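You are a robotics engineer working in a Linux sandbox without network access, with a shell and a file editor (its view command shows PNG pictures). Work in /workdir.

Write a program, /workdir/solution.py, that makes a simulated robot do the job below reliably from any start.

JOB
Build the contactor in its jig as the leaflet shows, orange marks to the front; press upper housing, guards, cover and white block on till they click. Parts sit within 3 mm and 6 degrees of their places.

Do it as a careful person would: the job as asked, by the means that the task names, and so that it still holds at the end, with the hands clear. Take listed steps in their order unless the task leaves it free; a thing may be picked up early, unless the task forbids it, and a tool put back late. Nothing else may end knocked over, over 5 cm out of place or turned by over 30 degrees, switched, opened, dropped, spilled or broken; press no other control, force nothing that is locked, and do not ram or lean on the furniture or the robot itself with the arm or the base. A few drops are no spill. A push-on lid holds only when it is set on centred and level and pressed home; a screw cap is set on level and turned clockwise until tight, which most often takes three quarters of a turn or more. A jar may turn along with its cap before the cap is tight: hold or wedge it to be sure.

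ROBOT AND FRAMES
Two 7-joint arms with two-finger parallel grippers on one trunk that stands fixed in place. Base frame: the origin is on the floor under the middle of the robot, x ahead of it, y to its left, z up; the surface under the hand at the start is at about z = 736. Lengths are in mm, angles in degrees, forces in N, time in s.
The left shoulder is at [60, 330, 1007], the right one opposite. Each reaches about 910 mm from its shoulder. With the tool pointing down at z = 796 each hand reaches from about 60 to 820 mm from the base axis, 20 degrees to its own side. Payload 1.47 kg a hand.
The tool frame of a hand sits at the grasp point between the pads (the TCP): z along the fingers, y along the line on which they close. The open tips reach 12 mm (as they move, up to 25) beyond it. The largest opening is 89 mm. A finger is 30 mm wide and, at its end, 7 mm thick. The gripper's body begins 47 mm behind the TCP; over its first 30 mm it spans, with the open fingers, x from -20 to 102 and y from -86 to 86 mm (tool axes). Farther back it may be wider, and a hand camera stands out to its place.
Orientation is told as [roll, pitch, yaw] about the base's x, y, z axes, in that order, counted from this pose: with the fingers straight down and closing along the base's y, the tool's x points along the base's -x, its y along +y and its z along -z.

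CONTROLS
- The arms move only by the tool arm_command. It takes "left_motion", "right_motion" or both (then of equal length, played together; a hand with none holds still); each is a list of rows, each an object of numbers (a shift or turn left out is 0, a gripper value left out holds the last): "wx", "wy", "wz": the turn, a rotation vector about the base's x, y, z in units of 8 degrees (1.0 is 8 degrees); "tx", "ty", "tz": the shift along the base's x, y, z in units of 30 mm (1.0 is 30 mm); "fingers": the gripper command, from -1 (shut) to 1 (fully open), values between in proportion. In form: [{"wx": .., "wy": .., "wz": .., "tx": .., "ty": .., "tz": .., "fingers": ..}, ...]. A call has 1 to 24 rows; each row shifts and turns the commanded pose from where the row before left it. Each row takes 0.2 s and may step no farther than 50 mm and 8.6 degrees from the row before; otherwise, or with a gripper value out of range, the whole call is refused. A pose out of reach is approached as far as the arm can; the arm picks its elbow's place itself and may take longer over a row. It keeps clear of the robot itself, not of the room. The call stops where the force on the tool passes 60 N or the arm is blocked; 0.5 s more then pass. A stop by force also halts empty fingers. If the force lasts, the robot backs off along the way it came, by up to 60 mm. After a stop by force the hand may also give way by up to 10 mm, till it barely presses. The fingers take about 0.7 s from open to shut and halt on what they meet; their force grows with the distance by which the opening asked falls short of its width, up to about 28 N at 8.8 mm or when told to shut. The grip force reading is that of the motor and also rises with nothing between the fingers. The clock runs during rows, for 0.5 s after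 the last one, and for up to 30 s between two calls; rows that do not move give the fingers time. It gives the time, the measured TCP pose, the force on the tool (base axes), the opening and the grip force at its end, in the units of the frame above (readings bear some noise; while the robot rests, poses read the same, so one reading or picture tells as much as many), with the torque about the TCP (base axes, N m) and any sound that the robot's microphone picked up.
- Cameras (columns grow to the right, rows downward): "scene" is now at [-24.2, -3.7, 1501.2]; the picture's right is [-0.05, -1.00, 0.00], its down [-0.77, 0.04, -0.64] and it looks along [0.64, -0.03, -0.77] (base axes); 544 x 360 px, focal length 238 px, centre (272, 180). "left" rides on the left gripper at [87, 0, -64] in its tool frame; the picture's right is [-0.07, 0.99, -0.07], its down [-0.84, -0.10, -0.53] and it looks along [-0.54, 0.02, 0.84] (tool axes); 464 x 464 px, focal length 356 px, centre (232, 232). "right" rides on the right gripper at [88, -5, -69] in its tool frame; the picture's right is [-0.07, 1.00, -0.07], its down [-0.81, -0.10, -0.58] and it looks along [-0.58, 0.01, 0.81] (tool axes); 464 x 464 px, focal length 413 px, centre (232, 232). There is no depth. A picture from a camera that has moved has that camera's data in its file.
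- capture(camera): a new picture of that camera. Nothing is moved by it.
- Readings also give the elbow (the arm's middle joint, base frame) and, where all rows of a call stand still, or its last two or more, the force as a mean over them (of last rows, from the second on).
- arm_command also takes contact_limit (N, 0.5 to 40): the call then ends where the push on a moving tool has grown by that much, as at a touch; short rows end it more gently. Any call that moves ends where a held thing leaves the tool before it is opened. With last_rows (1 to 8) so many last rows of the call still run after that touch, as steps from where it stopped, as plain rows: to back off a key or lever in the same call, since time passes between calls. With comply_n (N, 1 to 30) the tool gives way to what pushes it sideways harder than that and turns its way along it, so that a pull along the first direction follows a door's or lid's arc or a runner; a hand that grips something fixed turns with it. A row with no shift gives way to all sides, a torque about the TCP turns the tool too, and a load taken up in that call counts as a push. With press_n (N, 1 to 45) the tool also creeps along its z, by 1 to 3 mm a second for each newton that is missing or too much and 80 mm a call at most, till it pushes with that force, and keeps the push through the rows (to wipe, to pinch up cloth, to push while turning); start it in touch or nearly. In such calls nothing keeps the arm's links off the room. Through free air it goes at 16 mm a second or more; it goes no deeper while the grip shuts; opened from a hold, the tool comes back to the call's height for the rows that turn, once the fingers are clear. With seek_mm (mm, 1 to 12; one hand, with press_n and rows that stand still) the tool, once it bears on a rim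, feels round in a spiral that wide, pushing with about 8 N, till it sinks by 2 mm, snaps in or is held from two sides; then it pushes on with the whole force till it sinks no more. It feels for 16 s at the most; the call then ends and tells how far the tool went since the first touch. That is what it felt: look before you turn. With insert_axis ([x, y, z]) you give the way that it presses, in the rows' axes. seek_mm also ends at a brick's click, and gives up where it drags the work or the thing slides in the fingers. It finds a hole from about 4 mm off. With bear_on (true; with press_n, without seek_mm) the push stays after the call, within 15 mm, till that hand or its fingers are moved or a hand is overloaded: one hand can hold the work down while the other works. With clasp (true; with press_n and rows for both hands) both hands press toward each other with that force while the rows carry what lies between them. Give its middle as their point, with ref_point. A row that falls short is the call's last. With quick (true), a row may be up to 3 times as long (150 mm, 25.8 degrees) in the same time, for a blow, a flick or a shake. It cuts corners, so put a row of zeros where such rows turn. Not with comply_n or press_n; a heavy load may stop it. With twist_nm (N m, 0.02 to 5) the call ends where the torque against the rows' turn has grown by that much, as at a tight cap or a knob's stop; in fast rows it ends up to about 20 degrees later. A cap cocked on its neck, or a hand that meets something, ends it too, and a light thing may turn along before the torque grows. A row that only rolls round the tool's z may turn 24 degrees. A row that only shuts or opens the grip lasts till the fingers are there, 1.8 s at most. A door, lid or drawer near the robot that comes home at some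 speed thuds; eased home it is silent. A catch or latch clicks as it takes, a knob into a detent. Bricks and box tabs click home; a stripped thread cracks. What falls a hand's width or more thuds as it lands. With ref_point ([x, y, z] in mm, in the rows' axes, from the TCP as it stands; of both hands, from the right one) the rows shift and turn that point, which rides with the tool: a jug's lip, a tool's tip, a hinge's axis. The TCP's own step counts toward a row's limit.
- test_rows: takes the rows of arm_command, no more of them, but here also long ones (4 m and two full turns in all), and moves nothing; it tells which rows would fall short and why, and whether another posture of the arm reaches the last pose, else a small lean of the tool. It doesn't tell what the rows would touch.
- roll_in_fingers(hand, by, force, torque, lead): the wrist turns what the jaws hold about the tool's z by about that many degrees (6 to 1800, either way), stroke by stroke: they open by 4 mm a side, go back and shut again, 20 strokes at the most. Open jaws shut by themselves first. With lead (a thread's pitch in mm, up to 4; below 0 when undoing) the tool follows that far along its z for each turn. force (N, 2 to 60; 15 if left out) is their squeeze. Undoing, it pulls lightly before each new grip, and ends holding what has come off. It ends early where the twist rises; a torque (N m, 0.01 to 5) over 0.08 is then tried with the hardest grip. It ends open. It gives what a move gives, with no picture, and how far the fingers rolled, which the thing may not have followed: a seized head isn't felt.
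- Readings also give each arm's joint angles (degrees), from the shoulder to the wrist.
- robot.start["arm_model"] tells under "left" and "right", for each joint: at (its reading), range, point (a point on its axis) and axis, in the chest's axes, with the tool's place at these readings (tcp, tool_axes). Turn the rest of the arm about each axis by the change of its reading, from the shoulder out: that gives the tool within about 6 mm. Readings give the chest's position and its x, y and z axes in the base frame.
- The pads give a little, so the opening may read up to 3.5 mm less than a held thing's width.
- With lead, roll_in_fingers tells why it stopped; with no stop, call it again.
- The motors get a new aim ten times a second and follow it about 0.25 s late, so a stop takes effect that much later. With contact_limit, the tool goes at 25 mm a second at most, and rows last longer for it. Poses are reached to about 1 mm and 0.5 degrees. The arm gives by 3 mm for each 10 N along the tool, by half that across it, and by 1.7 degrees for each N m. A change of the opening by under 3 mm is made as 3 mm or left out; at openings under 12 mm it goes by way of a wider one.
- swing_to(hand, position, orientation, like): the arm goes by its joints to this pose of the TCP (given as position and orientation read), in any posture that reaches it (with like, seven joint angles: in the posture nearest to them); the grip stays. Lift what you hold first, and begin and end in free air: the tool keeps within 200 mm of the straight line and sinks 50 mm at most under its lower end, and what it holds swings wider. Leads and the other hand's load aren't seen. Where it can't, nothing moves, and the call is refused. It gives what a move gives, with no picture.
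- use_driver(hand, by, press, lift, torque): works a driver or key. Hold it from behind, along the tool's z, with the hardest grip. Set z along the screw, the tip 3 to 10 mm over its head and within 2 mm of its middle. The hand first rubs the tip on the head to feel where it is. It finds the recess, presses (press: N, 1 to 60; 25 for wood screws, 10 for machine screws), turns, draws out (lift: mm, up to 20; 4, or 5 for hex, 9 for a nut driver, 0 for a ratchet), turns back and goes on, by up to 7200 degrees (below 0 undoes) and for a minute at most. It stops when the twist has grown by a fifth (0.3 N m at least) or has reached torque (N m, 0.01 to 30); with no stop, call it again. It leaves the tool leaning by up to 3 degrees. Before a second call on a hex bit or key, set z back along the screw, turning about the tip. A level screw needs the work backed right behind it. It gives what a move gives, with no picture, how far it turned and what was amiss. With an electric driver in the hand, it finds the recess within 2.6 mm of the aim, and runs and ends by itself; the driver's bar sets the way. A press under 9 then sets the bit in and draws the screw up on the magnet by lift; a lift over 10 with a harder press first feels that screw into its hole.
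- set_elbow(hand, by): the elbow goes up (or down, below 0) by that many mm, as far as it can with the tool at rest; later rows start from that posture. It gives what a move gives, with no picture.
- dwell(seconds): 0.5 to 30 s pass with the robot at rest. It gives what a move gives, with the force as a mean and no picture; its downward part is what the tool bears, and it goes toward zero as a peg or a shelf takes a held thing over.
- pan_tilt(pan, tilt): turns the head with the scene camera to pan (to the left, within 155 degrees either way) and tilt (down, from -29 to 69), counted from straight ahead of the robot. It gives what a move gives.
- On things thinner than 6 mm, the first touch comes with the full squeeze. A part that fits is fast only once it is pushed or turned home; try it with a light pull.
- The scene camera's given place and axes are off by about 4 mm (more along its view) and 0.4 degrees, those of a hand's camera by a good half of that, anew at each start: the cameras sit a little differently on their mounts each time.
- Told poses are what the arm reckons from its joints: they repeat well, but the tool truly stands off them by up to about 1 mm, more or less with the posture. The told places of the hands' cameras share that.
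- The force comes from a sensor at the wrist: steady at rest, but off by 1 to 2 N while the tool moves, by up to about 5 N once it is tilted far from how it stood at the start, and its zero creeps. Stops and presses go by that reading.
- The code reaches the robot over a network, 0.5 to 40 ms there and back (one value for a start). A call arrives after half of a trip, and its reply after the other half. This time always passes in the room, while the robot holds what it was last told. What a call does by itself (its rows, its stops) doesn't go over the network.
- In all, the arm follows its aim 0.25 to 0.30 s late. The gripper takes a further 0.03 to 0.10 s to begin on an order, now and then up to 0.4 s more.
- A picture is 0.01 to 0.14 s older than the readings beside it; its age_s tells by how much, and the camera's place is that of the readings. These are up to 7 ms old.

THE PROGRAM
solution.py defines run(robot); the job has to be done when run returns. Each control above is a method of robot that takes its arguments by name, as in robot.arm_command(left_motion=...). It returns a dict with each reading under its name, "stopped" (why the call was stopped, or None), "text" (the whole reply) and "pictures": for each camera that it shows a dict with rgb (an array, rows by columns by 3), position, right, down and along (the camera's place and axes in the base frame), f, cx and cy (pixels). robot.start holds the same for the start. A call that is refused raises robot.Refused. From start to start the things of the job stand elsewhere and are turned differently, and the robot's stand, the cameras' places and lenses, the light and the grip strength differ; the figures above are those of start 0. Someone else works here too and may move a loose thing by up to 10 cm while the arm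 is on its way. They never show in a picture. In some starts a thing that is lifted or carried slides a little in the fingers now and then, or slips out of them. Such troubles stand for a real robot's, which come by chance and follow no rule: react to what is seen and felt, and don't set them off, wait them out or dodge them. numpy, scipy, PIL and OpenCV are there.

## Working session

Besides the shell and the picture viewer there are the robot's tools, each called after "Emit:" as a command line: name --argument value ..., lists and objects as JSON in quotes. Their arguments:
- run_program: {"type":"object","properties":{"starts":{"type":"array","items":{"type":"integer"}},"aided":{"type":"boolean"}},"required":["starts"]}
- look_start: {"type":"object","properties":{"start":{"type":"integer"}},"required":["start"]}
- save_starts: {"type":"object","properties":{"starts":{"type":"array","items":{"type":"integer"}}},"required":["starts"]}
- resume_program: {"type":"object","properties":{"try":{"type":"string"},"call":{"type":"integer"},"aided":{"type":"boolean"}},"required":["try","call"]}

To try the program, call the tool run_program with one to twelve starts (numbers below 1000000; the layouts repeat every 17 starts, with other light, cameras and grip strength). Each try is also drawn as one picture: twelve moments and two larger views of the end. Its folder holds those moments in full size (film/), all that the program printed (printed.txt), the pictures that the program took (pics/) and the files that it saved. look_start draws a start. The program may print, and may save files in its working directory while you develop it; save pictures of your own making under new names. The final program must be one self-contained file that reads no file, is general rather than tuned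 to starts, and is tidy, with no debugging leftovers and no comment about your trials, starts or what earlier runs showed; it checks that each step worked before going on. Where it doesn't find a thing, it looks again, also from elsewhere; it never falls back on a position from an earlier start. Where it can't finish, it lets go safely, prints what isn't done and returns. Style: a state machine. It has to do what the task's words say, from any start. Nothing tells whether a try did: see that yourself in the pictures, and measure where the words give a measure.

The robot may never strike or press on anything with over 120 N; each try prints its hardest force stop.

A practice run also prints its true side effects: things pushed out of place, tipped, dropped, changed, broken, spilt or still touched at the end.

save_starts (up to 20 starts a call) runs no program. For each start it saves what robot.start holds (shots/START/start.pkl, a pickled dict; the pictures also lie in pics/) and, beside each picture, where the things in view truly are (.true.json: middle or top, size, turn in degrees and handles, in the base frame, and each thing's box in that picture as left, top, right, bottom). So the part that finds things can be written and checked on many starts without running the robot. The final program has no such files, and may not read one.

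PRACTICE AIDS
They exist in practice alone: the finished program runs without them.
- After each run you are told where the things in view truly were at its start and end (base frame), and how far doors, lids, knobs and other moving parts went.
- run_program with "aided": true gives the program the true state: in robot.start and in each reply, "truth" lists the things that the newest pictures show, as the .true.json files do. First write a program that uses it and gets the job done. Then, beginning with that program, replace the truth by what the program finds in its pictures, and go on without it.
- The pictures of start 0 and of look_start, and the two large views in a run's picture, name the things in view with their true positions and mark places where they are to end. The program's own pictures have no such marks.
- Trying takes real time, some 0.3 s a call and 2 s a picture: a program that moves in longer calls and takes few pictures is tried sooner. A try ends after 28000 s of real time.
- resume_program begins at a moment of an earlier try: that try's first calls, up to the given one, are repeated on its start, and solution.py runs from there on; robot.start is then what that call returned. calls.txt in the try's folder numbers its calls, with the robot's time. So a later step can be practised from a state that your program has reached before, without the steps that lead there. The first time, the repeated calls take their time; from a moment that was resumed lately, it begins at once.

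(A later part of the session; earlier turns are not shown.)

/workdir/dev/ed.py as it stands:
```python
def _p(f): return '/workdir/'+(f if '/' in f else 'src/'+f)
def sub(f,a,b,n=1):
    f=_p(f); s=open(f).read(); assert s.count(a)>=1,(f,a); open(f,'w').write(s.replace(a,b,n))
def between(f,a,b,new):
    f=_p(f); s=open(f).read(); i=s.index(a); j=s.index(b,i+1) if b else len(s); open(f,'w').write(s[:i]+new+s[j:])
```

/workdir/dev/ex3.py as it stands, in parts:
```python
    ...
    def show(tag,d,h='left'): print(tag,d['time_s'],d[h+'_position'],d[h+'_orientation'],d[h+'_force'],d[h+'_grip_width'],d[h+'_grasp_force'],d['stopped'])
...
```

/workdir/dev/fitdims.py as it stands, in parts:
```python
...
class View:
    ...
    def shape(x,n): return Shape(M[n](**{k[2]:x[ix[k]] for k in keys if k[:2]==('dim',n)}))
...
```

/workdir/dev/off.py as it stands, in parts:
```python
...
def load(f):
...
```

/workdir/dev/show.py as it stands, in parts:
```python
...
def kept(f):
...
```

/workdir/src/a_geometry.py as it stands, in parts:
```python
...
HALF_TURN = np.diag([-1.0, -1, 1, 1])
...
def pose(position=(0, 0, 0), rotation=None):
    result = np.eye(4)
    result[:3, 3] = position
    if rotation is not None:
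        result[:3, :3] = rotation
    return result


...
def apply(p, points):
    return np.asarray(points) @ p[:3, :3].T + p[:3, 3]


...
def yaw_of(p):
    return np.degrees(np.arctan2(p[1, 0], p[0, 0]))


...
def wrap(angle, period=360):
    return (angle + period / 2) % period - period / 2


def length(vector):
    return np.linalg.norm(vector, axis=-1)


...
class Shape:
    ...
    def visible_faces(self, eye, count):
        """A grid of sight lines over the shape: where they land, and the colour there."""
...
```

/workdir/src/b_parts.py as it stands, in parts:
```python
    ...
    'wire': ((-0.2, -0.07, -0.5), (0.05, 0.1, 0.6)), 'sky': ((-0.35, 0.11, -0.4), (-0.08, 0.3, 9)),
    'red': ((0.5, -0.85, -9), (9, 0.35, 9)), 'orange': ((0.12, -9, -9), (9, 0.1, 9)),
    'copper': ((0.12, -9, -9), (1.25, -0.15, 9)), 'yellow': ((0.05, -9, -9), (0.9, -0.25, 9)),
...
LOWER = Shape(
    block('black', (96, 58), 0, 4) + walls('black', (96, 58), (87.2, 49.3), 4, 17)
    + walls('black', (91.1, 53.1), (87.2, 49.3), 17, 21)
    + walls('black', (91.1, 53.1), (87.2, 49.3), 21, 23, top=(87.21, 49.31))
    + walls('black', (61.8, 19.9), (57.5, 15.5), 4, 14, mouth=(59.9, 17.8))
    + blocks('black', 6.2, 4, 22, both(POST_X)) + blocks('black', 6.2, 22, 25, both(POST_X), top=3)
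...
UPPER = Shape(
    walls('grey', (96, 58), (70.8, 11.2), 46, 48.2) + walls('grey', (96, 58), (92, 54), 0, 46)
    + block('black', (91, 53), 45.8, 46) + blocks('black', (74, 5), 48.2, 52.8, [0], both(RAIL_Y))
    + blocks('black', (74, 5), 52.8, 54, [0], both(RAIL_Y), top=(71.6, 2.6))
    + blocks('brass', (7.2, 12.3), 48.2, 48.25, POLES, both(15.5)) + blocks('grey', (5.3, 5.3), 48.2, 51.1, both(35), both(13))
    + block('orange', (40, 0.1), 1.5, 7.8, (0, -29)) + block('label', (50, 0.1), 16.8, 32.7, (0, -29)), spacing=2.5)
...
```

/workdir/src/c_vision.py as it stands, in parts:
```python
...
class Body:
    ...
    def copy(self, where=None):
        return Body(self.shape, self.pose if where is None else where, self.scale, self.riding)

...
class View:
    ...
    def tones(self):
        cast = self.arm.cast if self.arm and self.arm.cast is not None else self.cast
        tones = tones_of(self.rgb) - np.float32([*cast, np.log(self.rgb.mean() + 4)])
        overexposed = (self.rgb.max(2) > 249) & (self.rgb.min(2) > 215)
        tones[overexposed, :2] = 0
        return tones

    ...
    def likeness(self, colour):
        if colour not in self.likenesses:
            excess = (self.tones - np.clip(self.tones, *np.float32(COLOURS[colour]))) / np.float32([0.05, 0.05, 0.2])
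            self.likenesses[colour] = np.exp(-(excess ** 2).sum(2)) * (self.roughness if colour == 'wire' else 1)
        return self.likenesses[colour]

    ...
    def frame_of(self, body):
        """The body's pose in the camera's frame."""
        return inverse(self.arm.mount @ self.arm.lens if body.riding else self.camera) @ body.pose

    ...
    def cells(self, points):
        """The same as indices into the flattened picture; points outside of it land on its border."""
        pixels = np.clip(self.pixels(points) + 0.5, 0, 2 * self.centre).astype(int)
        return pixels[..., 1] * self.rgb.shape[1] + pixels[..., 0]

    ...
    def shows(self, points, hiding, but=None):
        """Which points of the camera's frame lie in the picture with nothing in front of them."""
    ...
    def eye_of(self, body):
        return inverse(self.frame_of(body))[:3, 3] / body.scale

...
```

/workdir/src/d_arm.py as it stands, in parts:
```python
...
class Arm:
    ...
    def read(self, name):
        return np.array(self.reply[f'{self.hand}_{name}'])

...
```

```bash
cd /workdir && python dev/brief.py '016_*' 40 | cut -c1-900; grep -v '^    #' runs/016_start153/log.txt | sed -n 1,60p | cut -c1-200
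```

```text
## 016_start144 cpu 102.69 snaps 5
    12 cover 0 : 1 l y0>0 | built 0.75 | #367 t696 left the tool | built 0.79 
## 016_start145 cpu 117.62 snaps 5
    9 contact bridge 0 : 4 l y0>0 | #262 t510 left the tool | DROPPED [592 -47. 834] 14 | g0.00 | g0.50 | ID90 | 15 l y65>15 S10 | hover 0.32 | down | g0.61 | ID0 | 3 l y0>0 | TAKE BACK True | down | g0.62 | ID0 | 3 l y0>0 | align 0.44 | built 0.63 
    12 cover 0 : 1 l y0>0 | hover 0.01 | 1 l y0>0 | close -0 | g0.01 | g0.71 | ID0 | 1 l y0>0 | built 0.80 | built 0.78 
## 016_start146 cpu 82.93 snaps 5
    12 cover 0 : 1 r y0>0 | built 0.80 | #351 t650 left the tool | built 0.80 
## 016_start147 cpu 95.57 snaps 5
    6 upper housing 0 : 0.0 l y0>0 | hover -0 | 0.0 l y0>0 | close -0 | g0.02 | g0.66 | ID0 | 0.0 l y0>0 | built 0.83 | built 0.84 
## 016_start148 cpu 80.78 snaps 5
## 016_start149 cpu 98.64 snaps 5
    3 spring 0 : 1 r y5>5 | #113 t244 left the tool | DROPPED [724 -86 811] 0 | g0.00 | g0.86 | ID90 | 1 r y5>5 | align 0.46 | built 0.80 
    4 spring 0 : 40 r y15>15 S90 | align 0.42 | down | g0.85 | ID90 | 14 r y20>70 | hover 0.36 | align 0.32 | built 0.64 
    12 cover 0 : 1 l y0>0 | built 0.80 | #378 t698 left the tool | built 0.80 
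    13 white block 0 : 0.0 l y0>0 | close 0.00 | g0.00 | g0.79 | ID0 | 0.0 l y0>0 | built 0.82 | built 0.83 
## 016_start150 cpu 97.73 snaps 5
    6 upper housing 0 : 0.0 r y0>0 | built 0.83 | #197 t414 left the tool | built 0.84 
## 016_start151 cpu 88.20 snaps 5
    0 lower housing 0 : g0.00 | g0.30 | ID0 | 0.0 r y0>0 | built 0.72 
    12 cover 0 : 3 l y5>5 | built 0.80 | #344 t668 left the tool | built 0.79 
## 016_start152 cpu 94.81 snaps 5
    12 cover 0 : 1 l y0>0 | built 0.79 | #344 t655 left the tool | built 0.81 
## 016_start153 cpu 89.26 STUCK the lower housing does not go in snaps 0
    0 lower housing 0 : 0.0 l y0>0 | align 0.51 | built 0.57 [0 0 1] -180 tilt 0.27 0 | 0.0 l y0>0 | align 0.50 | built 0.55 [-1 0 1] 180 tilt 0.38 0 | 0.0 l y0>0 | align 0.49 | built 0.61 | 0.0 l y0>0 | align 0.51 | built 0.52 [0 0 1] 0 tilt 0.20 0 | 0.0 l y0>0 | align 0.48 | built 0.60 | 0.0 l y0>0 | align 0.47 | built 0.62 | 0.0 l y0>0 | align 0.43 | built 0.59 [0 0 1.] 180 tilt 0.39 0 | 0.0 l y0>0 | align 0.46 | built 0.58 [0 0 1] 0 tilt 0.54 0 | 0.0 l y0>0 | align 0.49 | built 0.54 [-1 0 1] -180 tilt 0.22 0 | 0.0 l y0>0 | align 0.48 | built 0.52 [-1 0 1] 0 tilt 0.27 0 | 0.0 l y0>0 | align 0.31 | built 0.59 [0 0 1] -180 tilt 0.34 0 | 0.0 l y0>0 | align 0.50 | built 0.56 [0 0 1] 180 tilt 0.30 0 | 0.0 l y0>0 | align 0.47 | built 0.60 | 0.0 l y0>0 ...
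## 016_start154 cpu 651.02 STUCK the cover does not go in snaps 3
    0 lower housing 0 : 0.0 l y0>0 | #51 t137 left the tool | DROPPED [628 192 806] 46 | g0.08 | g0.76 | ID0 | 0.1 l y0>0 | built 0.76 
    11 guard 0 : 1 r X10>10 | SLID 1 [-2 0 3] [0 1. 0] | built 0.76 | built 0.79 
    12 cover 0 : 3 r X5>5 | #376 t734 left the tool | DROPPED [636 74 849] 68 | g0.08 | g0.03 | g0.03 | g0.25 | g0.08 | g0.03 | g0.02 | g0.00 | g0.06 | g0.04 | g0.39 | g0.09 | g0.09 | g0.10 | g0.24 | g0.02 | g0.02 | g0.02 | g0.08 | g0.07 | g0.10 | g0.01 | g0.01 | g0.13 | g0.43 | g0.38 | g0.79 | ID134 | 36 r X46>0 S90 | set down [1 0 3] | g0.70 | IDENT [632, -191, 759] err [2 0 1] 1 tilt 90 180 | 10 r X25>65 | align 0.43 | align 0.42 | align 0.43 | align 0.41 ...
## 016_start155 cpu 136.22 snaps 5
    12 cover 0 : 1 r y0>0 | hover 0.02 | 1 r y0>0 | close 0.08 | g0.09 | g0.88 | ID0 | 2 r y0>0 | built 0.76 | built 0.79 
scene 0.64
scene 0.65
scene 0.43
jig [637.9  12.  746. ] -80.84 97.73 0.90 0.94 [-0.4  4.2 -3.4]
survey 0.69 upper housing [667.0, -189.0, 766.0] err [ 0.4 -0.3 -0.5] -0.01 tilt 0.00 0
survey 0.79 arc cover [700.0, -285.0, 758.0] err [ 0.5 -0.7 -0.8] -0.59 tilt 0.00 0
survey 0.83 terminal guard [604.0, -370.0, 750.0] err [ 0.4 -1.2  0.3] 0.08 tilt 0.00 0
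survey 0.79 terminal guard [644.0, -321.0, 750.0] err [ 0.2 -0.8  0.3] 0.04 tilt 0.00 0
survey 0.77 auxiliary block [572.0, -223.0, 751.0] err [ 0.7 -1.   0.2] 0.36 tilt 0.00 0
survey 0.63 contact bridge [541.0, -247.0, 746.0] err [ 0.7 -0.7  0.1] -1.66 tilt 0.00 0
survey 0.62 contact bridge [559.0, -300.0, 746.0] err [-0.  -0.4  0.4] -2.63 tilt 0.00 0
survey 0.63 contact bridge [523.0, -205.0, 746.0] err [ 0.  -0.6  0. ] 0.21 tilt 0.00 0
jig [637.9  12.  745.8] -80.86 97.66 0.85 0.86 [-0.1  1.6  6.1]
survey 0.63 lower housing [660.0, 318.0, 752.0] err [-0.2 -0.5 -0.1] 0.29 tilt 0.00 0
survey 0.71 armature [675.0, 203.0, 758.0] err [ 0.1 -0.6  0.8] 0.25 tilt 0.00 0
survey 0.69 laminated core [559.0, 378.0, 754.0] err [ 0.2 -0.7  0.4] -0.01 tilt 0.00 0
survey 0.57 contactor coil [574.0, 312.0, 753.0] err [ 0.5 -0.9  0.5] -0.16 tilt 0.00 0
survey 0.55 return spring [545.0, 233.0, 763.0] err [ 0.  -0.4  0.4] -6.43 tilt 0.00 0
survey 0.57 return spring [531.0, 275.0, 763.0] err [ 0.6 -0.3  0.2] 12.14 tilt 0.00 0
===== 0 lower housing 0
plan 0.0 grip 0.0 left 56.66 70.66 y0>0 True
close 0.61 lower housing [660.0, 318.0, 752.0] err [-0.6 -0.5 -0.2] 0.30 tilt 0.00 0
plan 0.0 grip 0.0 left 56.66 70.66 y0>0 True
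hover 0.57 [ 0.4 -0.6 -0. ] [ 0.3 -0.2  0.1]
grasp [-0.4 -0.  -0.7]
grip -0.26
align 0.51 [-0.8  0.   0.2] [0.1 0.1 0. ]
held lower housing [639.0, 11.0, 779.0] err [-0.5  1.  -0.4] 0.37 tilt 0.09 0
guide 0.69 [-0.6 -0.4 -0.2]
  lower [0.8 0.3 1.7]
  lower [ 0.   0.  -0.3]
insert 0 [-1.2 -0.1 -0.3]
built 0.57 lower housing [637.0, 13.0, 757.0] err [-0.2 -0.4  0.7] -179.88 tilt 0.27 0
seated? [-0.6  0.1 -0.3] 179.88
===== 0 lower housing 1
seated? [-0.6  0.1 -0.3] 179.88
plan 0.0 grip 0.0 left 56.66 70.66 y0>0 True
close 0.57 lower housing [637.0, 13.0, 757.0] err [-0.2 -0.5  0.7] -179.87 tilt 0.39 0
plan 0.0 grip 0.0 left 56.66 70.66 y0>0 True
hover 0.50 [ 0.5  0.7 -0. ] [ 0.1 -0.5  0.3]
grasp [ 0.  -0.7 -0.3]
grip 0.14
align 0.50 [-1.4  0.1  0.2] [-0.2  0.3  0.6]
held lower housing [637.0, 13.0, 779.0] err [ 0.   0.3 -0.1] 0.14 tilt 0.27 0
guide 0.72 [-0.1 -0.3 -0.1]
  lower [ 0.3 -0.2 -0.2]
insert 0 [ 0.2  0.4 -0.2]
built 0.55 lower housing [638.0, 12.0, 757.0] err [-0.6 -0.2  1.2] 179.97 tilt 0.38 0
seated? [ 0.2 -0.8  0.3] 179.96
===== 0 lower housing 2
seated? [ 0.2 -0.8  0.3] 179.96
plan 0.0 grip 0.0 left 56.66 70.66 y0>0 True
close 0.54 lower housing [638.0, 12.0, 757.0] err [-0.7 -0.2  0.9] 179.91 tilt 0.39 0
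plan 0.0 grip 0.0 left 56.66 70.66 y0>0 True
hover 0.47 [ 0.   0.6 -0. ] [ 1.2 -0.4 -0.2]
grasp [ 0.1 -0.4  0. ]
grip -0.26
align 0.49 [-1.3  0.1  0.5] [-0.2 -0.2  0.2]
held lower housing [638.0, 12.0, 778.0] err [-0.8  0.8  0.7] -0.18 tilt 0.32 0
guide 0.70 [-0.1 -0.1 -0.1]
```

```bash
cd /workdir && ls runs/016_start153/*.pkl | head -14; cat dev/show.py; python dev/show.py 464 4 0 '016_start153/k008' '016_start153/k009' '016_start153/k012' '016_start153/k016'
```

```text
runs/016_start153/k001_calibrate.pkl
runs/016_start153/k002_survey.pkl
runs/016_start153/k003_calibrate.pkl
runs/016_start153/k004_survey.pkl
runs/016_start153/k005_close.pkl
runs/016_start153/k006_hover.pkl
runs/016_start153/k007_align.pkl
runs/016_start153/k008_inspect.pkl
runs/016_start153/k009_close.pkl
runs/016_start153/k010_hover.pkl
runs/016_start153/k011_align.pkl
runs/016_start153/k012_inspect.pkl
runs/016_start153/k013_close.pkl
runs/016_start153/k014_hover.pkl
exec(open('/workdir/dev/off.py').read())
ALL=dict(SH,jig=JIG); ALL['magnet parts tray']=MAGNET_TRAY; ALL['top parts tray']=TOP_TRAY
def kept(f):
    d=pickle.load(open(f,'rb')); vs=[]; a=None
    for pic,mount,lens,cast,off,op in d['views']:
        a=a or FakeArm('x',mount); a.lens,a.cast,a.offset,a.opening=lens,cast,off,op; vs.append(View(pic,a)); vs[-1].truth=pic.get('truth',[])
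    def S(n):
        if isinstance(n,str): return ALL[n]
        t=MAGNET_TRAY if n[0]=='white' else TOP_TRAY; return t.stretched(n[1]/t.high)
    B=lambda L:[Body(S(n),p,s,r) for n,p,s,r in L]
    return vs,B(d['bodies']),B(d['hiding']),d
if __name__=='__main__' and sys.argv[0].endswith('show.py'):
    # usage: show.py size cols dots pattern...
    S,cols,dots=map(int,sys.argv[1:4]); ims=[]
    for pat in sys.argv[4:]:
        for f in sorted(glob.glob('/workdir/runs/'+pat+'*.pkl')):
            vs,B,H,d=kept(f)
            for v in vs:
                im=tile(v,B,H,S=S,dots=dots,margin=1.15 if len(B)>1 else 1.5); cv2.putText(im,f.split('start')[1][:-4]+' %d'%d['step'],(3,14),0,.5,(0,255,255),1); ims.append(im)
    sheet(ims,cols,'a.png')
```

View /workdir/view/a.png

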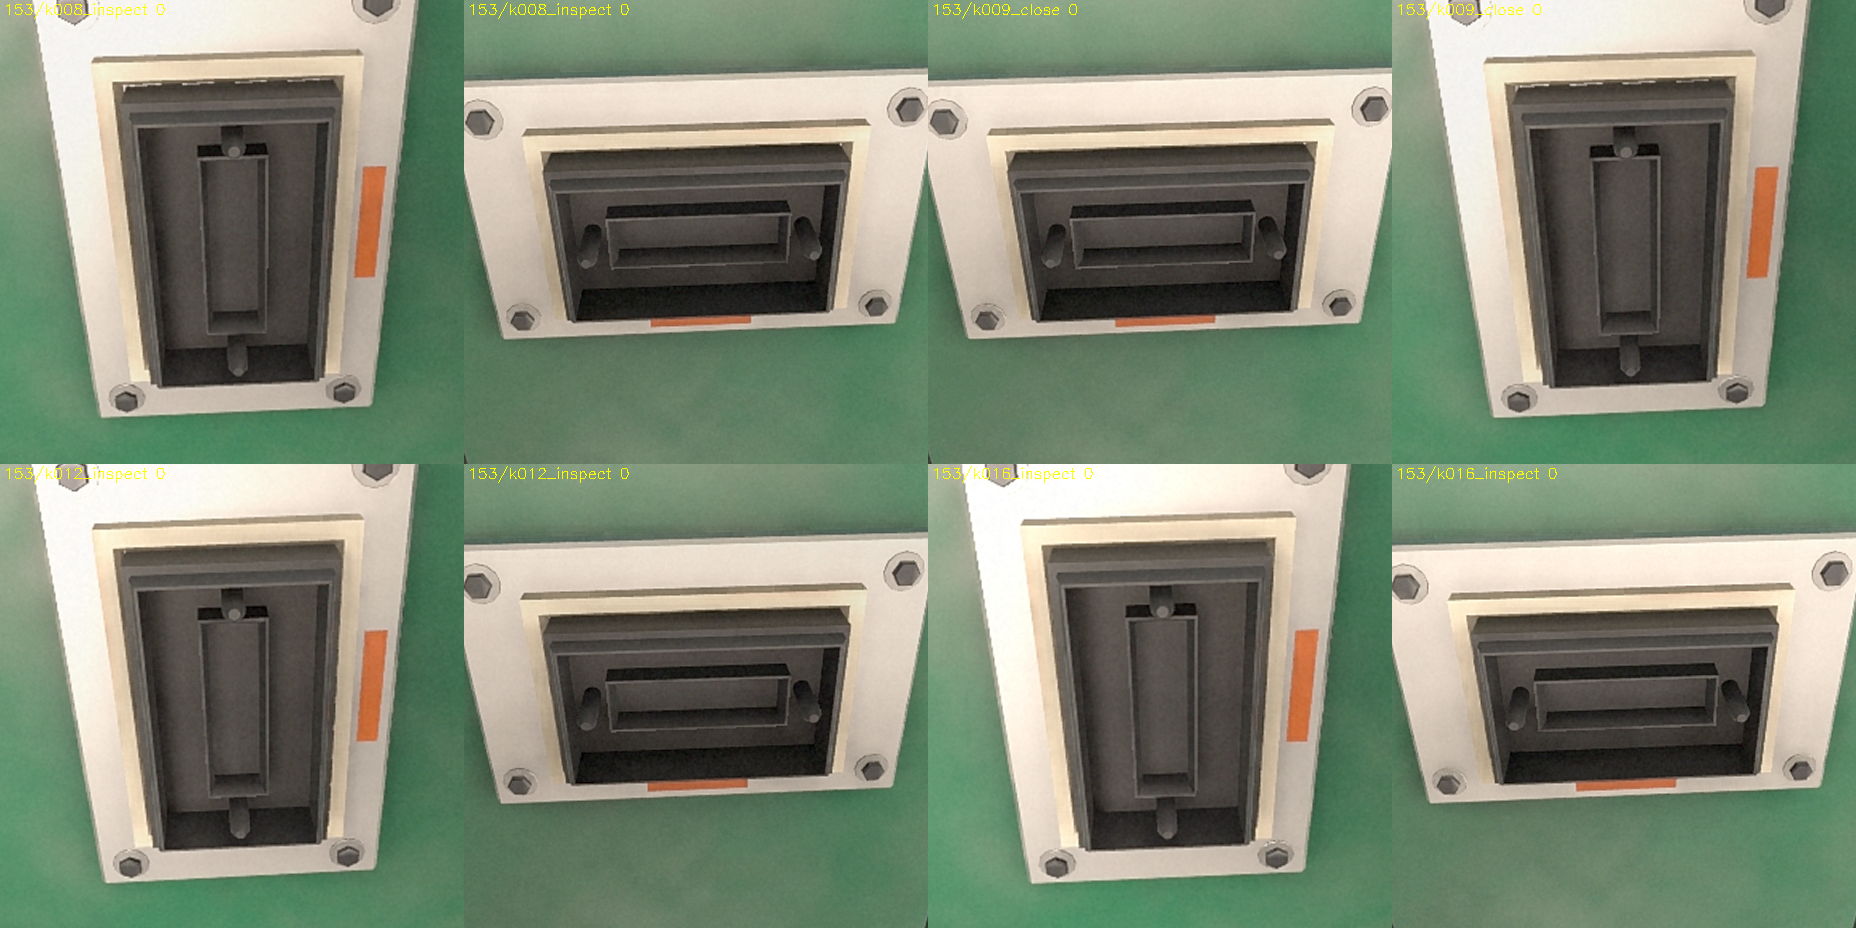

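```bash
cd /workdir && cat dev/off.py | head -40; cat > dev/t29.py <<'E'
exec(open('/workdir/dev/show.py').read())
NM={LOWER:'lower housing',UPPER:'upper housing'}
for run in sorted(glob.glob('/workdir/runs/'+sys.argv[1])):
    out={}
    for f in sorted(glob.glob(run+'/k*_[ci][ln]*.pkl')+glob.glob(run+'/k*_survey.pkl'))[:40]:
        d=pickle.load(open(f,'rb'))
        if not any(b[0] in NM.values() for b in d['bodies'] if isinstance(b[0],str)): continue
        vs,B,H,d=kept(f)
        for b in B:
            if b.shape not in NM: continue
            T=[t for v in vs for t in v.truth if t['name']==NM[b.shape]]
            if not T: continue
            if abs(wrap(yaw_of(b.pose)-T[0]['yaw']))>90: b.pose=b.pose@HALF_TURN
            for side,where in enumerate((b.pose,b.pose@HALF_TURN)):
                c=b.copy(where)
                for v in vs:
                    p,col=c.shape.visible_faces(v.eye_of(c),80); p=apply(v.frame_of(c),p*c.scale); s=v.shows(p,[x for x in B+H if x is not b],c)&(col=='orange')
                    if s.sum()>12: out.setdefault((NM[b.shape][0],side),[]).append([*np.median(v.tones.reshape(-1,3)[v.cells(p[s])],0),v.likeness('orange').take(v.cells(p[s])).mean(),*v.arm.cast])
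    print(run[-3:],*['%s%d %s'%(*k,(np.array((min if k[1]==0 else max)(v,key=lambda r:r[0]))[:4]*100).round().astype(int)) for k,v in sorted(out.items())])
E
python dev/t29.py '01[36]_*'
```

```text
import os; os.environ['OMP_NUM_THREADS']='1'; os.environ['OPENBLAS_NUM_THREADS']='1'
import glob,pickle,time,sys
for _f in sorted(glob.glob('/workdir/src/[a-z]_*.py')): exec(compile(open(_f).read(),_f,'exec'))
np.set_printoptions(precision=2,suppress=True,linewidth=170)
SH={'lower housing':LOWER,'laminated core':CORE,'contactor coil':COIL,'return spring':SPRING,'armature':ARMATURE,'contact bridge':BRIDGE,'upper housing':UPPER,'terminal guard':GUARD,'arc cover':COVER,'auxiliary block':AUXILIARY}
class FakeArm:
    fingers=Arm.fingers
    def __init__(s,hand,mount): s.hand=hand; s.mount=mount; s.lens=np.eye(4); s.opening=88; s.cast=None; s.offset=np.zeros(3)
_vi=View.__init__
def _init(s,p,a=None):
    _vi(s,p,a); s.raw=p['rgb']
View.__init__=_init
def surveys():
    return sorted(glob.glob('/workdir/runs/00[78]_start*/survey.pkl'),key=lambda f:int(f.split('start')[1].split('/')[0]))
def load(f):
    rec=pickle.load(open(f,'rb')); rec['n']=int(f.split('start')[1].split('/')[0])
    arms={h:FakeArm(h,m) for h,m in rec['mount'].items()}; V={}
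    for tag,h,op,pic,tr in rec['views']:
        arms[h].opening=op; V.setdefault((tag,h),[]).append(View(pic,arms[h]))
    rec['arms']=arms; rec['V']=V
    T=list(rec['truth'].values()); rec['T']=T
    rec['floor']=np.mean([t['centre'][2]-t['size'][2]/2 for t in T if t['name'] in SH])
    a=[(t['size'][0],(SH[t['name']].high-SH[t['name']].low)[0]) for t in T if t['name'] in SH and t['size'][0]>50]
    rec['scale']=np.sum(a,0)[0]/np.sum(a,0)[1]
    return rec
def tile(v,bodies,hiding=(),S=380,gamma=.7,margin=1.15,dots=True,box=None):
    U=[];Tt=[]
    for b in bodies:
        i,w=v.edges_of(b,[*hiding,*bodies]); fr=v.frame_of(b)
        if not len(i): continue
        p=apply(fr,b.shape.points[i]*b.scale); uv=v.pixels(p)
        n=unit(v.pixels(p+.1*b.shape.tangents[i]@fr[:3,:3].T)-uv)[:,::-1]*(-1,1)
        U.append(uv); Tt.append(v.relief(b.shape).nearest(uv,n,.8)[1])
    if not U: return cv2.resize(v.raw[...,::-1],(S,S))
    uv=np.vstack(U); tot=np.concatenate(Tt); bb=uv if box is None else np.vstack(U[:box])
    c=(bb.max(0)+bb.min(0))/2; r=(bb.max(0)-bb.min(0)).max()/2*margin; k=2*r/S
    im=cv2.warpAffine(v.raw,np.array([[k,0,c[0]-r],[0,k,c[1]-r]]),(S,S),flags=cv2.INTER_CUBIC|cv2.WARP_INVERSE_MAP)
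    im=np.ascontiguousarray((255*(im[...,::-1]/255.)**gamma).astype(np.uint8))
    if dots:
        for p,t in zip((uv-c+r)/k,tot): cv2.circle(im,(int(p[0]*8),int(p[1]*8)),6,(0,255,0) if t>.3 else (0,0,255),-1,cv2.LINE_AA,3)
103 l0 [ 33  -7 -23 100] l1 [  2  -6 -96   3] u0 [ 8  3  4 54] u1 [ -2  -4 -14   0]
105 l0 [  1   5 -91   1] l1 [  3   5 -30   6] u0 [ 36  -6 -35 100] u1 [-5 -5  1  0]
106 l0 [ -3   1 -81   0] l1 [ 59 -37 -39 100] u0 [10  4  2 60] u1 [-4 -5 -3  0]
108 l0 [ 50 -21 -15 100] l1 [  1  -5 -96   1] u0 [  9  -1 -11  69] u1 [-3 -5 -1  0]
110 l0 [18 -3 -7 99] l1 [ -1  -7 -80   2] u0 [11 -2 -1 69] u1 [-3 -4  9  0]
111 l0 [ 35  -8  -6 100] l1 [ -2   1 -67   0] u0 [ 30   2 -44  90] u1 [-4 -5  3  0]
112 l0 [ 23  -5 -16 100] l1 [  2  -9 -85   3] u0 [  7   4 -14  44] u1 [-2 -5 -5  0]
113 u0 [ 39  -8 -26 100] u1 [ -9   5 -40   0]
114 l0 [ 33  -7 -28 100] l1 [  1  -7 -94   3] u0 [ 30  -4 -14 100] u1 [-5 -5  0  0]
116 l0 [ 41 -11 -26 100] l1 [  0  -6 -96   1] u0 [13  1  0 95] u1 [-3 -4 -5  0]
117 l0 [ 31 -12 -22 100] l1 [ -1  -8 -82   0] u0 [  45  -14 -101  100] u1 [-3 -4  8  0]
118 l0 [ 32 -18  -9 100] l1 [  1   0 -64   2] u0 [23 -2 12 98] u1 [ -7   4 -60   0]
144 l0 [ 10  -2 -14  68] l1 [ -1  -7 -95   1] u0 [ 17   0 -35  95] u1 [-3 -4 -9  0]
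145 l0 [ 43 -10 -14 100] l1 [  1  -5 -86   1] u0 [ 46 -10 -80 100] u1 [-2 -6  4  0]
146 l0 [ 9 -1 -5 68] l1 [  0  -7 -85   1] u0 [  6   5 -12  36] u1 [-3 -5  1  0]
147 l0 [ 13  -2 -31  96] l1 [ -1  -6 -84   1] u0 [ 20  -1 -10  94] u1 [-2 -7 12  0]
148 l0 [ 39 -14 -47 100] l1 [  0  -9 -84   1] u0 [ 13  -2 -19  92] u1 [-3 -5 -2  0]
149 l0 [ 23  -7   6 100] l1 [  5  -9 -77  22] u0 [14  1  3 98] u1 [ 0 -7  4  1]
150 l0 [ 32  -9 -28 100] l1 [  0  -8 -81   2] u0 [ 5  0 15 24] u1 [-3 -2  7  0]
151 l0 [ 37 -13  -8 100] l1 [  3 -12 -88   4] u0 [  45  -20 -110   99] u1 [-3 -8 -3  0]
152 l0 [ 34 -14 -20 100] l1 [  3 -11 -88   6] u0 [ 20   1   7 100] u1 [-1 -6 -5  0]
153 l0 [ 59 -28 -23 100] l1 [  9 -14 -80  63] u0 [14  0 -3 93] u1 [ -7   5 -19   0]
154 l0 [ 44  -9 -21 100] l1 [  1   0 -64   1] u0 [ 19   2 -19  96] u1 [ -4  -4 -10   0]
155 l0 [ 33  -8 -24 100] l1 [  0  -9 -85   1] u1 [  0 -11   4   0]
```

```bash
cd /workdir && cat > dev/t29.py <<'E'
exec(open('/workdir/dev/show.py').read())
NM={LOWER:'lower housing',UPPER:'upper housing'}
R=[]
for run in sorted(glob.glob('/workdir/runs/'+sys.argv[1])):
    for f in sorted(glob.glob(run+'/k*_[ci][ln]*.pkl')+glob.glob(run+'/k*_survey.pkl'))[:30]:
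        d=pickle.load(open(f,'rb'))
        if not any(b[0] in NM.values() for b in d['bodies'] if isinstance(b[0],str)): continue
        vs,B,H,d=kept(f)
        for b in B:
            if b.shape not in NM: continue
            T=[t for v in vs for t in v.truth if t['name']==NM[b.shape]]
            if not T or length(b.middle-T[0]['centre'])>4: continue
            if abs(wrap(yaw_of(b.pose)-T[0]['yaw']))>90: b.pose=b.pose@HALF_TURN
            r=[]
            for side,where in enumerate((b.pose,b.pose@HALF_TURN)):
                c=b.copy(where); L=[]
                for v in vs:
                    p,col=c.shape.visible_faces(v.eye_of(c),80); p=apply(v.frame_of(c),p*c.scale); s=v.shows(p,[x for x in B+H if x is not b],c)&(col=='orange')
                    L.append(v.tones.reshape(-1,3)[v.cells(p[s])])
                r.append(np.vstack(L))
            R.append((f.split('start')[1],NM[b.shape][0],r))
pickle.dump(R,open('/tmp/marks.pkl','wb'))
for th in (0.12,0.16,0.2,0.25,0.3):
    def sc(t):
        l=np.exp(-(np.minimum(t[:,0]-th,0)/0.05)**2-(np.maximum(t[:,1]-0.1,0)/0.05)**2); return (l-0.3).sum()/(len(l)+30)
    m=sorted((round(float(sc(r[0])-sc(r[1])),2),f,n,len(r[0]),len(r[1])) for f,n,r in R)
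    print(th,len(m),m[:7])
E
python dev/t29.py '01[3456]_*'
```

```text
0.12 285 [(-0.63, '139/k010_close.pkl', 'l', 0, 256), (-0.61, '106/k016_close.pkl', 'l', 0, 218), (-0.53, '136/k042_close.pkl', 'u', 0, 93), (-0.27, '153/k017_close.pkl', 'l', 0, 126), (-0.26, '138/k010_close.pkl', 'l', 182, 0), (-0.26, '153/k052_inspect.pkl', 'l', 0, 124), (-0.24, '153/k012_inspect.pkl', 'l', 0, 124)]
0.16 285 [(-0.63, '139/k010_close.pkl', 'l', 0, 256), (-0.61, '106/k016_close.pkl', 'l', 0, 218), (-0.53, '136/k042_close.pkl', 'u', 0, 93), (-0.26, '138/k010_close.pkl', 'l', 182, 0), (-0.22, '138/k054_close.pkl', 'u', 81, 0), (-0.22, '142/k069_close.pkl', 'u', 78, 0), (0.11, '153/k012_inspect.pkl', 'l', 0, 124)]
0.2 285 [(-0.63, '139/k010_close.pkl', 'l', 0, 256), (-0.6, '106/k016_close.pkl', 'l', 0, 218), (-0.52, '136/k042_close.pkl', 'u', 0, 93), (-0.26, '138/k010_close.pkl', 'l', 182, 0), (-0.22, '138/k054_close.pkl', 'u', 81, 0), (-0.22, '142/k069_close.pkl', 'u', 78, 0), (0.11, '103/k002_survey.pkl', 'u', 26, 140)]
0.25 285 [(-0.63, '139/k010_close.pkl', 'l', 0, 256), (-0.59, '106/k016_close.pkl', 'l', 0, 218), (-0.5, '136/k042_close.pkl', 'u', 0, 93), (-0.26, '138/k010_close.pkl', 'l', 182, 0), (-0.22, '138/k054_close.pkl', 'u', 81, 0), (-0.22, '142/k069_close.pkl', 'u', 78, 0), (0.04, '106/k002_survey.pkl', 'u', 58, 105)]
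0.3 285 [(-0.63, '139/k010_close.pkl', 'l', 0, 256), (-0.57, '106/k016_close.pkl', 'l', 0, 218), (-0.48, '136/k042_close.pkl', 'u', 0, 93), (-0.26, '138/k010_close.pkl', 'l', 182, 0), (-0.22, '138/k054_close.pkl', 'u', 81, 0), (-0.22, '142/k069_close.pkl', 'u', 78, 0), (0.04, '106/k002_survey.pkl', 'u', 58, 105)]
```

```bash
cd /workdir && grep -v '^    #' runs/016_start154/log.txt | sed -n '/===== 12/,$p' | grep -v '^grasp\|^grip\|^hover\|^guide' | cut -c1-160 | sed -n '1,100p'; ls runs/016_start154/*.pkl | sed -n '58,82p' | xargs -n1 basename | tr '\n' ' '
```

```text
===== 12 cover 0
plan 2.9 grip 0.0 right 80.01 94.01 X5>5 True
close 0.81 arc cover [715.0, -155.0, 759.0] err [ 0.2 -0.1 -0.5] 0.20 tilt 0.00 0
plan 2.9 grip 0.0 right 80.01 94.01 X5>5 True
DROPPED [636.4  74.2 848.6] 68.00
===== 12 cover 1
  guess 0.08 arc cover [829.0, -125.0, 759.0] err [-189.   198.3   -2.6] 32.50 tilt 2.25 134
  guess 0.03 arc cover [829.0, -125.0, 759.0] err [-166.8  343.     0. ] 14.11 tilt 90.00 134
  guess 0.03 arc cover [829.0, -125.0, 759.0] err [-165.9  340.3    1.4] 15.24 tilt 180.00 134
  guess 0.25 arc cover [829.0, -125.0, 759.0] err [-218.9  274.4   -3.3] -48.98 tilt 96.85 134
  flips 0.18/-2/-31 0.19/3/-38
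  guess 0.08 arc cover [829.0, -125.0, 759.0] err [-191.9  196.9    0.3] 33.88 tilt 2.80 134
  guess 0.03 arc cover [829.0, -125.0, 759.0] err [-282.5 -120.6   -3.3] 45.66 tilt 180.00 134
  guess 0.02 arc cover [829.0, -125.0, 759.0] err [-42.1  28.6  17.6] -33.29 tilt 90.00 134
  guess 0.00 arc cover [829.0, -125.0, 759.0] err [-192.6  199.2    0.5] 35.29 tilt 0.22 134
  guess 0.06 arc cover [829.0, -125.0, 759.0] err [-224.8  327.4   -3.1] -68.38 tilt 180.00 134
  guess 0.04 arc cover [829.0, -125.0, 759.0] err [-223.6  329.7   -5.2] -67.80 tilt 90.00 134
  guess 0.39 arc cover [829.0, -125.0, 759.0] err [-193.2  199.8   -0.6] 26.22 tilt 11.26 134
  flips 0.07/-3/-12 0.09/2/-12
  guess 0.09 arc cover [829.0, -125.0, 759.0] err [ 40.6 361.6  -2.8] 30.45 tilt 90.00 134
  guess 0.09 arc cover [829.0, -125.0, 759.0] err [ 39.3 361.7  -5. ] 30.49 tilt 180.00 134
  guess 0.10 arc cover [829.0, -125.0, 759.0] err [ 33.  358.4  -1.8] 45.36 tilt 110.53 134
  guess 0.24 arc cover [829.0, -125.0, 759.0] err [-188.5  199.3    0.6] 34.10 tilt 1.04 134
  flips 0.11/0/-15 0.12/2/-11
  guess 0.02 arc cover [829.0, -125.0, 759.0] err [-236.6  308.3    6.7] -62.78 tilt 0.00 134
  guess 0.02 arc cover [829.0, -125.0, 759.0] err [-260.1  331.7   18.3] -9.38 tilt 90.00 134
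  guess 0.02 arc cover [829.0, -125.0, 759.0] err [-193.1  200.8    0.9] 35.44 tilt 0.96 134
  guess 0.08 arc cover [829.0, -125.0, 759.0] err [-569.7   99.2   -0.3] 30.01 tilt 180.00 134
  guess 0.07 arc cover [829.0, -125.0, 759.0] err [-556.2   99.4   -4.3] 35.01 tilt 90.00 134
  guess 0.10 arc cover [829.0, -125.0, 759.0] err [-192.5  199.2    1.1] 35.64 tilt 9.86 134
  guess 0.01 arc cover [829.0, -125.0, 759.0] err [-244.6   31.5    0.4] 88.96 tilt 90.00 134
  guess 0.01 arc cover [829.0, -125.0, 759.0] err [-247.2   32.4    0.8] -75.41 tilt 180.00 134
  guess 0.13 arc cover [829.0, -125.0, 759.0] err [-190.1  199.3    0.9] 35.24 tilt 11.73 134
  guess 0.43 arc cover [829.0, -125.0, 759.0] err [-7.2  3.1 -5. ] -0.03 tilt 180.00 134
  flips 0.33/-10/-3 0.22/-99/-8
  guess 0.38 arc cover [829.0, -125.0, 759.0] err [-6.9  3.5 -5.5] -1.54 tilt 90.00 134
  flips 0.27/-56/-6 0.23/-75/-3
  guess 0.79 arc cover [829.0, -125.0, 759.0] err [-2.9  0.9  0.8] -0.07 tilt 134.96 134
  flips 0.69/204/-1 0.56/154/-2
IDENT arc cover [829.0, -125.0, 759.0] err [-2.9  0.9 -0.1] 0.21 tilt 135.39 134
===== 12 cover 1
plan 36.4 grip 0.0 right 80.04 94.04 X45>0 STOPOVER90
close 0.70 arc cover [829.0, -125.0, 759.0] err [-2.7  0.8  0.4] -0.09 tilt 135.99 134
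plan 36.4 grip 0.0 right 80.04 94.04 X46>0 STOPOVER90
align 0.64 [-1.3 -0.3  0.5] [ 1.3 -0.5 -0.4]
held arc cover [630.0, -191.0, 781.0] err [-1.9  0.   2.5] 0.00 tilt 89.75 179
set down [1.1 0.  2.8]
===== 12 cover 2
  guess 0.70 arc cover [632.0, -191.0, 759.0] err [-1.7  0.3  1.6] -0.34 tilt 89.93 180
  flips 0.61/206/2 0.67/235/1
IDENT arc cover [632.0, -191.0, 759.0] err [1.7 0.  1.1] 0.83 tilt 90.49 180
===== 12 cover 2
plan 10.4 grip 0.0 right 80.04 94.04 X25>65 True
close 0.62 arc cover [632.0, -191.0, 759.0] err [1.7 0.3 1. ] -0.56 tilt 90.00 180
plan 10.4 grip 0.0 right 80.04 94.04 X25>65 True
align 0.43 [0.2 0.  0.2] [-0.5 -0.1  0.5]
held arc cover [626.0, 113.0, 867.0] err [-2.1 -0.5  1.1] 0.29 tilt 0.14 90
  lower [ 0.8 -0.2 16.5]
align 0.42 [0.1 0.  0.1] [-0.3 -0.   0.3]
held arc cover [625.0, 112.0, 866.0] err [-1.6  0.5  2. ] 0.08 tilt 0.25 90
  lower [ 0.1 -0.2 22.9]
align 0.43 [0.  0.  0.2] [-0.1  0.   0.2]
held arc cover [625.0, 112.0, 867.0] err [-2.1 -0.1  0.9] 0.24 tilt 0.18 90
  lower [ 0.2  0.2 16.7]
align 0.41 [0.  0.1 0.1] [-0.1  0.1  0. ]
held arc cover [625.0, 113.0, 867.0] err [-1.9 -0.3  1.3] 0.37 tilt 0.30 90
  lower [-0.1  0.  16.5]
align 0.42 [ 0.  -0.   0.1] [-0.   0.1  0.1]
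held arc cover [625.0, 113.0, 867.0] err [-2.  -0.4  1.1] -0.38 tilt 0.09 90
  lower [-0.3  0.4 16.4]
  lower [ 0.1 -0.5 14.8]
TAKE BACK True
align 0.43 [0.1 0.  0.1] [-0.1  0.3 -0. ]
held arc cover [630.0, -190.0, 783.0] err [-2.  -0.6  0.9] -0.05 tilt 0.34 90
set down [-0.   0.6 -0.2]
===== 12 cover 3
  guess 0.59 arc cover [630.0, -190.0, 758.0] err [-2.   0.4  2.4] -0.07 tilt 2.44 90
  flips 0.50/126/1 0.68/200/-3
IDENT arc cover [630.0, -190.0, 758.0] err [-1.7 -0.2 -1.2] -0.02 tilt 177.84 90
===== 12 cover 3
plan 44.0 grip 0.6 right 36.02 50.02 y35>55 STOPOVER90
close 0.70 arc cover [630.0, -190.0, 758.0] err [-3.   0.5 -2.4] -0.66 tilt 178.06 90
plan 43.9 grip 0.6 right 36.02 50.02 y34>55 STOPOVER90
align 0.48 [-0.3 -0.9 -0.8] [ 0.4 -3.  -1.4]
held arc cover [551.0, 382.0, 805.0] err [0.3 1.1 0.3] -20.11 tilt 91.62 89
set down [ 0.8 -0.4 -0. ]
===== 12 cover 4
  guess 0.73 arc cover [553.0, 382.0, 780.0] err [-2.   2.4  0. ] 40.63 tilt 89.65 90
  flips 0.62/195/-1 0.62/199/-1
IDENT arc cover [553.0, 382.0, 780.0] err [-1.6 -1.2  0.3] -72.37 tilt 89.32 90
===== 12 cover 4
plan 6.8 grip 2.2 left 36.02 50.02 y35>55 True
close 0.56 arc cover [553.0, 382.0, 780.0] err [-1.1 -2.   1. ] -69.81 tilt 90.00 90
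plan 6.8 grip 2.2 left 36.02 50.02 y35>55 True
align 0.26 [ 0.2  0.4 -0.5] [-0.3 -2.4  0.5]
held arc cover [626.0, 111.0, 865.0] err [-2.4  1.2  2.7] -0.40 tilt 0.78 89
  lower [ 0.4 -0.1 18. ]
align 0.33 [ 0.3  0.5 -0.5] [ 0.1 -1.7  0.4]
held arc cover [626.0, 110.0, 865.0] err [-3.   1.8  3.3] 0.40 tilt 0.29 89
  lower [ 0.4  0.1 18.5]
k058_inspect.pkl k059_inspect.pkl k060_close.pkl k061_hover.pkl k062_find.pkl k063_ident.pkl k064_find.pkl k065_find.pkl k066_find.pkl k067_ident.pkl k068_find.pkl k069_ident.pkl k070_find.pkl k071_find.pkl k072_find.pkl k073_ident.pkl k074_ident.pkl k075_ident.pkl k076_close.pkl k077_hover.pkl k078_align.pkl k079_find.pkl k080_ident.pkl k081_close.pkl k082_hover.pkl 
```

```bash
cd /workdir && python - <<'E'
exec(open('/workdir/dev/ed.py').read())
s=open('/workdir/src/b_parts.py').read()
if "'orange': ((0.12" in s: sub('b_parts.py', "'orange': ((0.12, -9, -9)", "'orange': ((0.18, -9, -9)")
E
grep -n "'orange': " src/b_parts.py; python dev/show.py 400 3 0 '016_start154/k075' '016_start154/k080' '016_start154/k090' '016_start154/k095'; ls runs/016_start154/*ident.pkl | xargs -n1 basename | tr '\n' ' '
```

```text
11:    'red': ((0.5, -0.85, -9), (9, 0.35, 9)), 'orange': ((0.18, -9, -9), (9, 0.1, 9)),
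k008_ident.pkl k063_ident.pkl k067_ident.pkl k069_ident.pkl k073_ident.pkl k074_ident.pkl k075_ident.pkl k080_ident.pkl k090_ident.pkl k095_ident.pkl k105_ident.pkl k110_ident.pkl k120_ident.pkl k125_ident.pkl k135_ident.pkl k140_ident.pkl k150_ident.pkl k155_ident.pkl k160_ident.pkl k165_ident.pkl 
```

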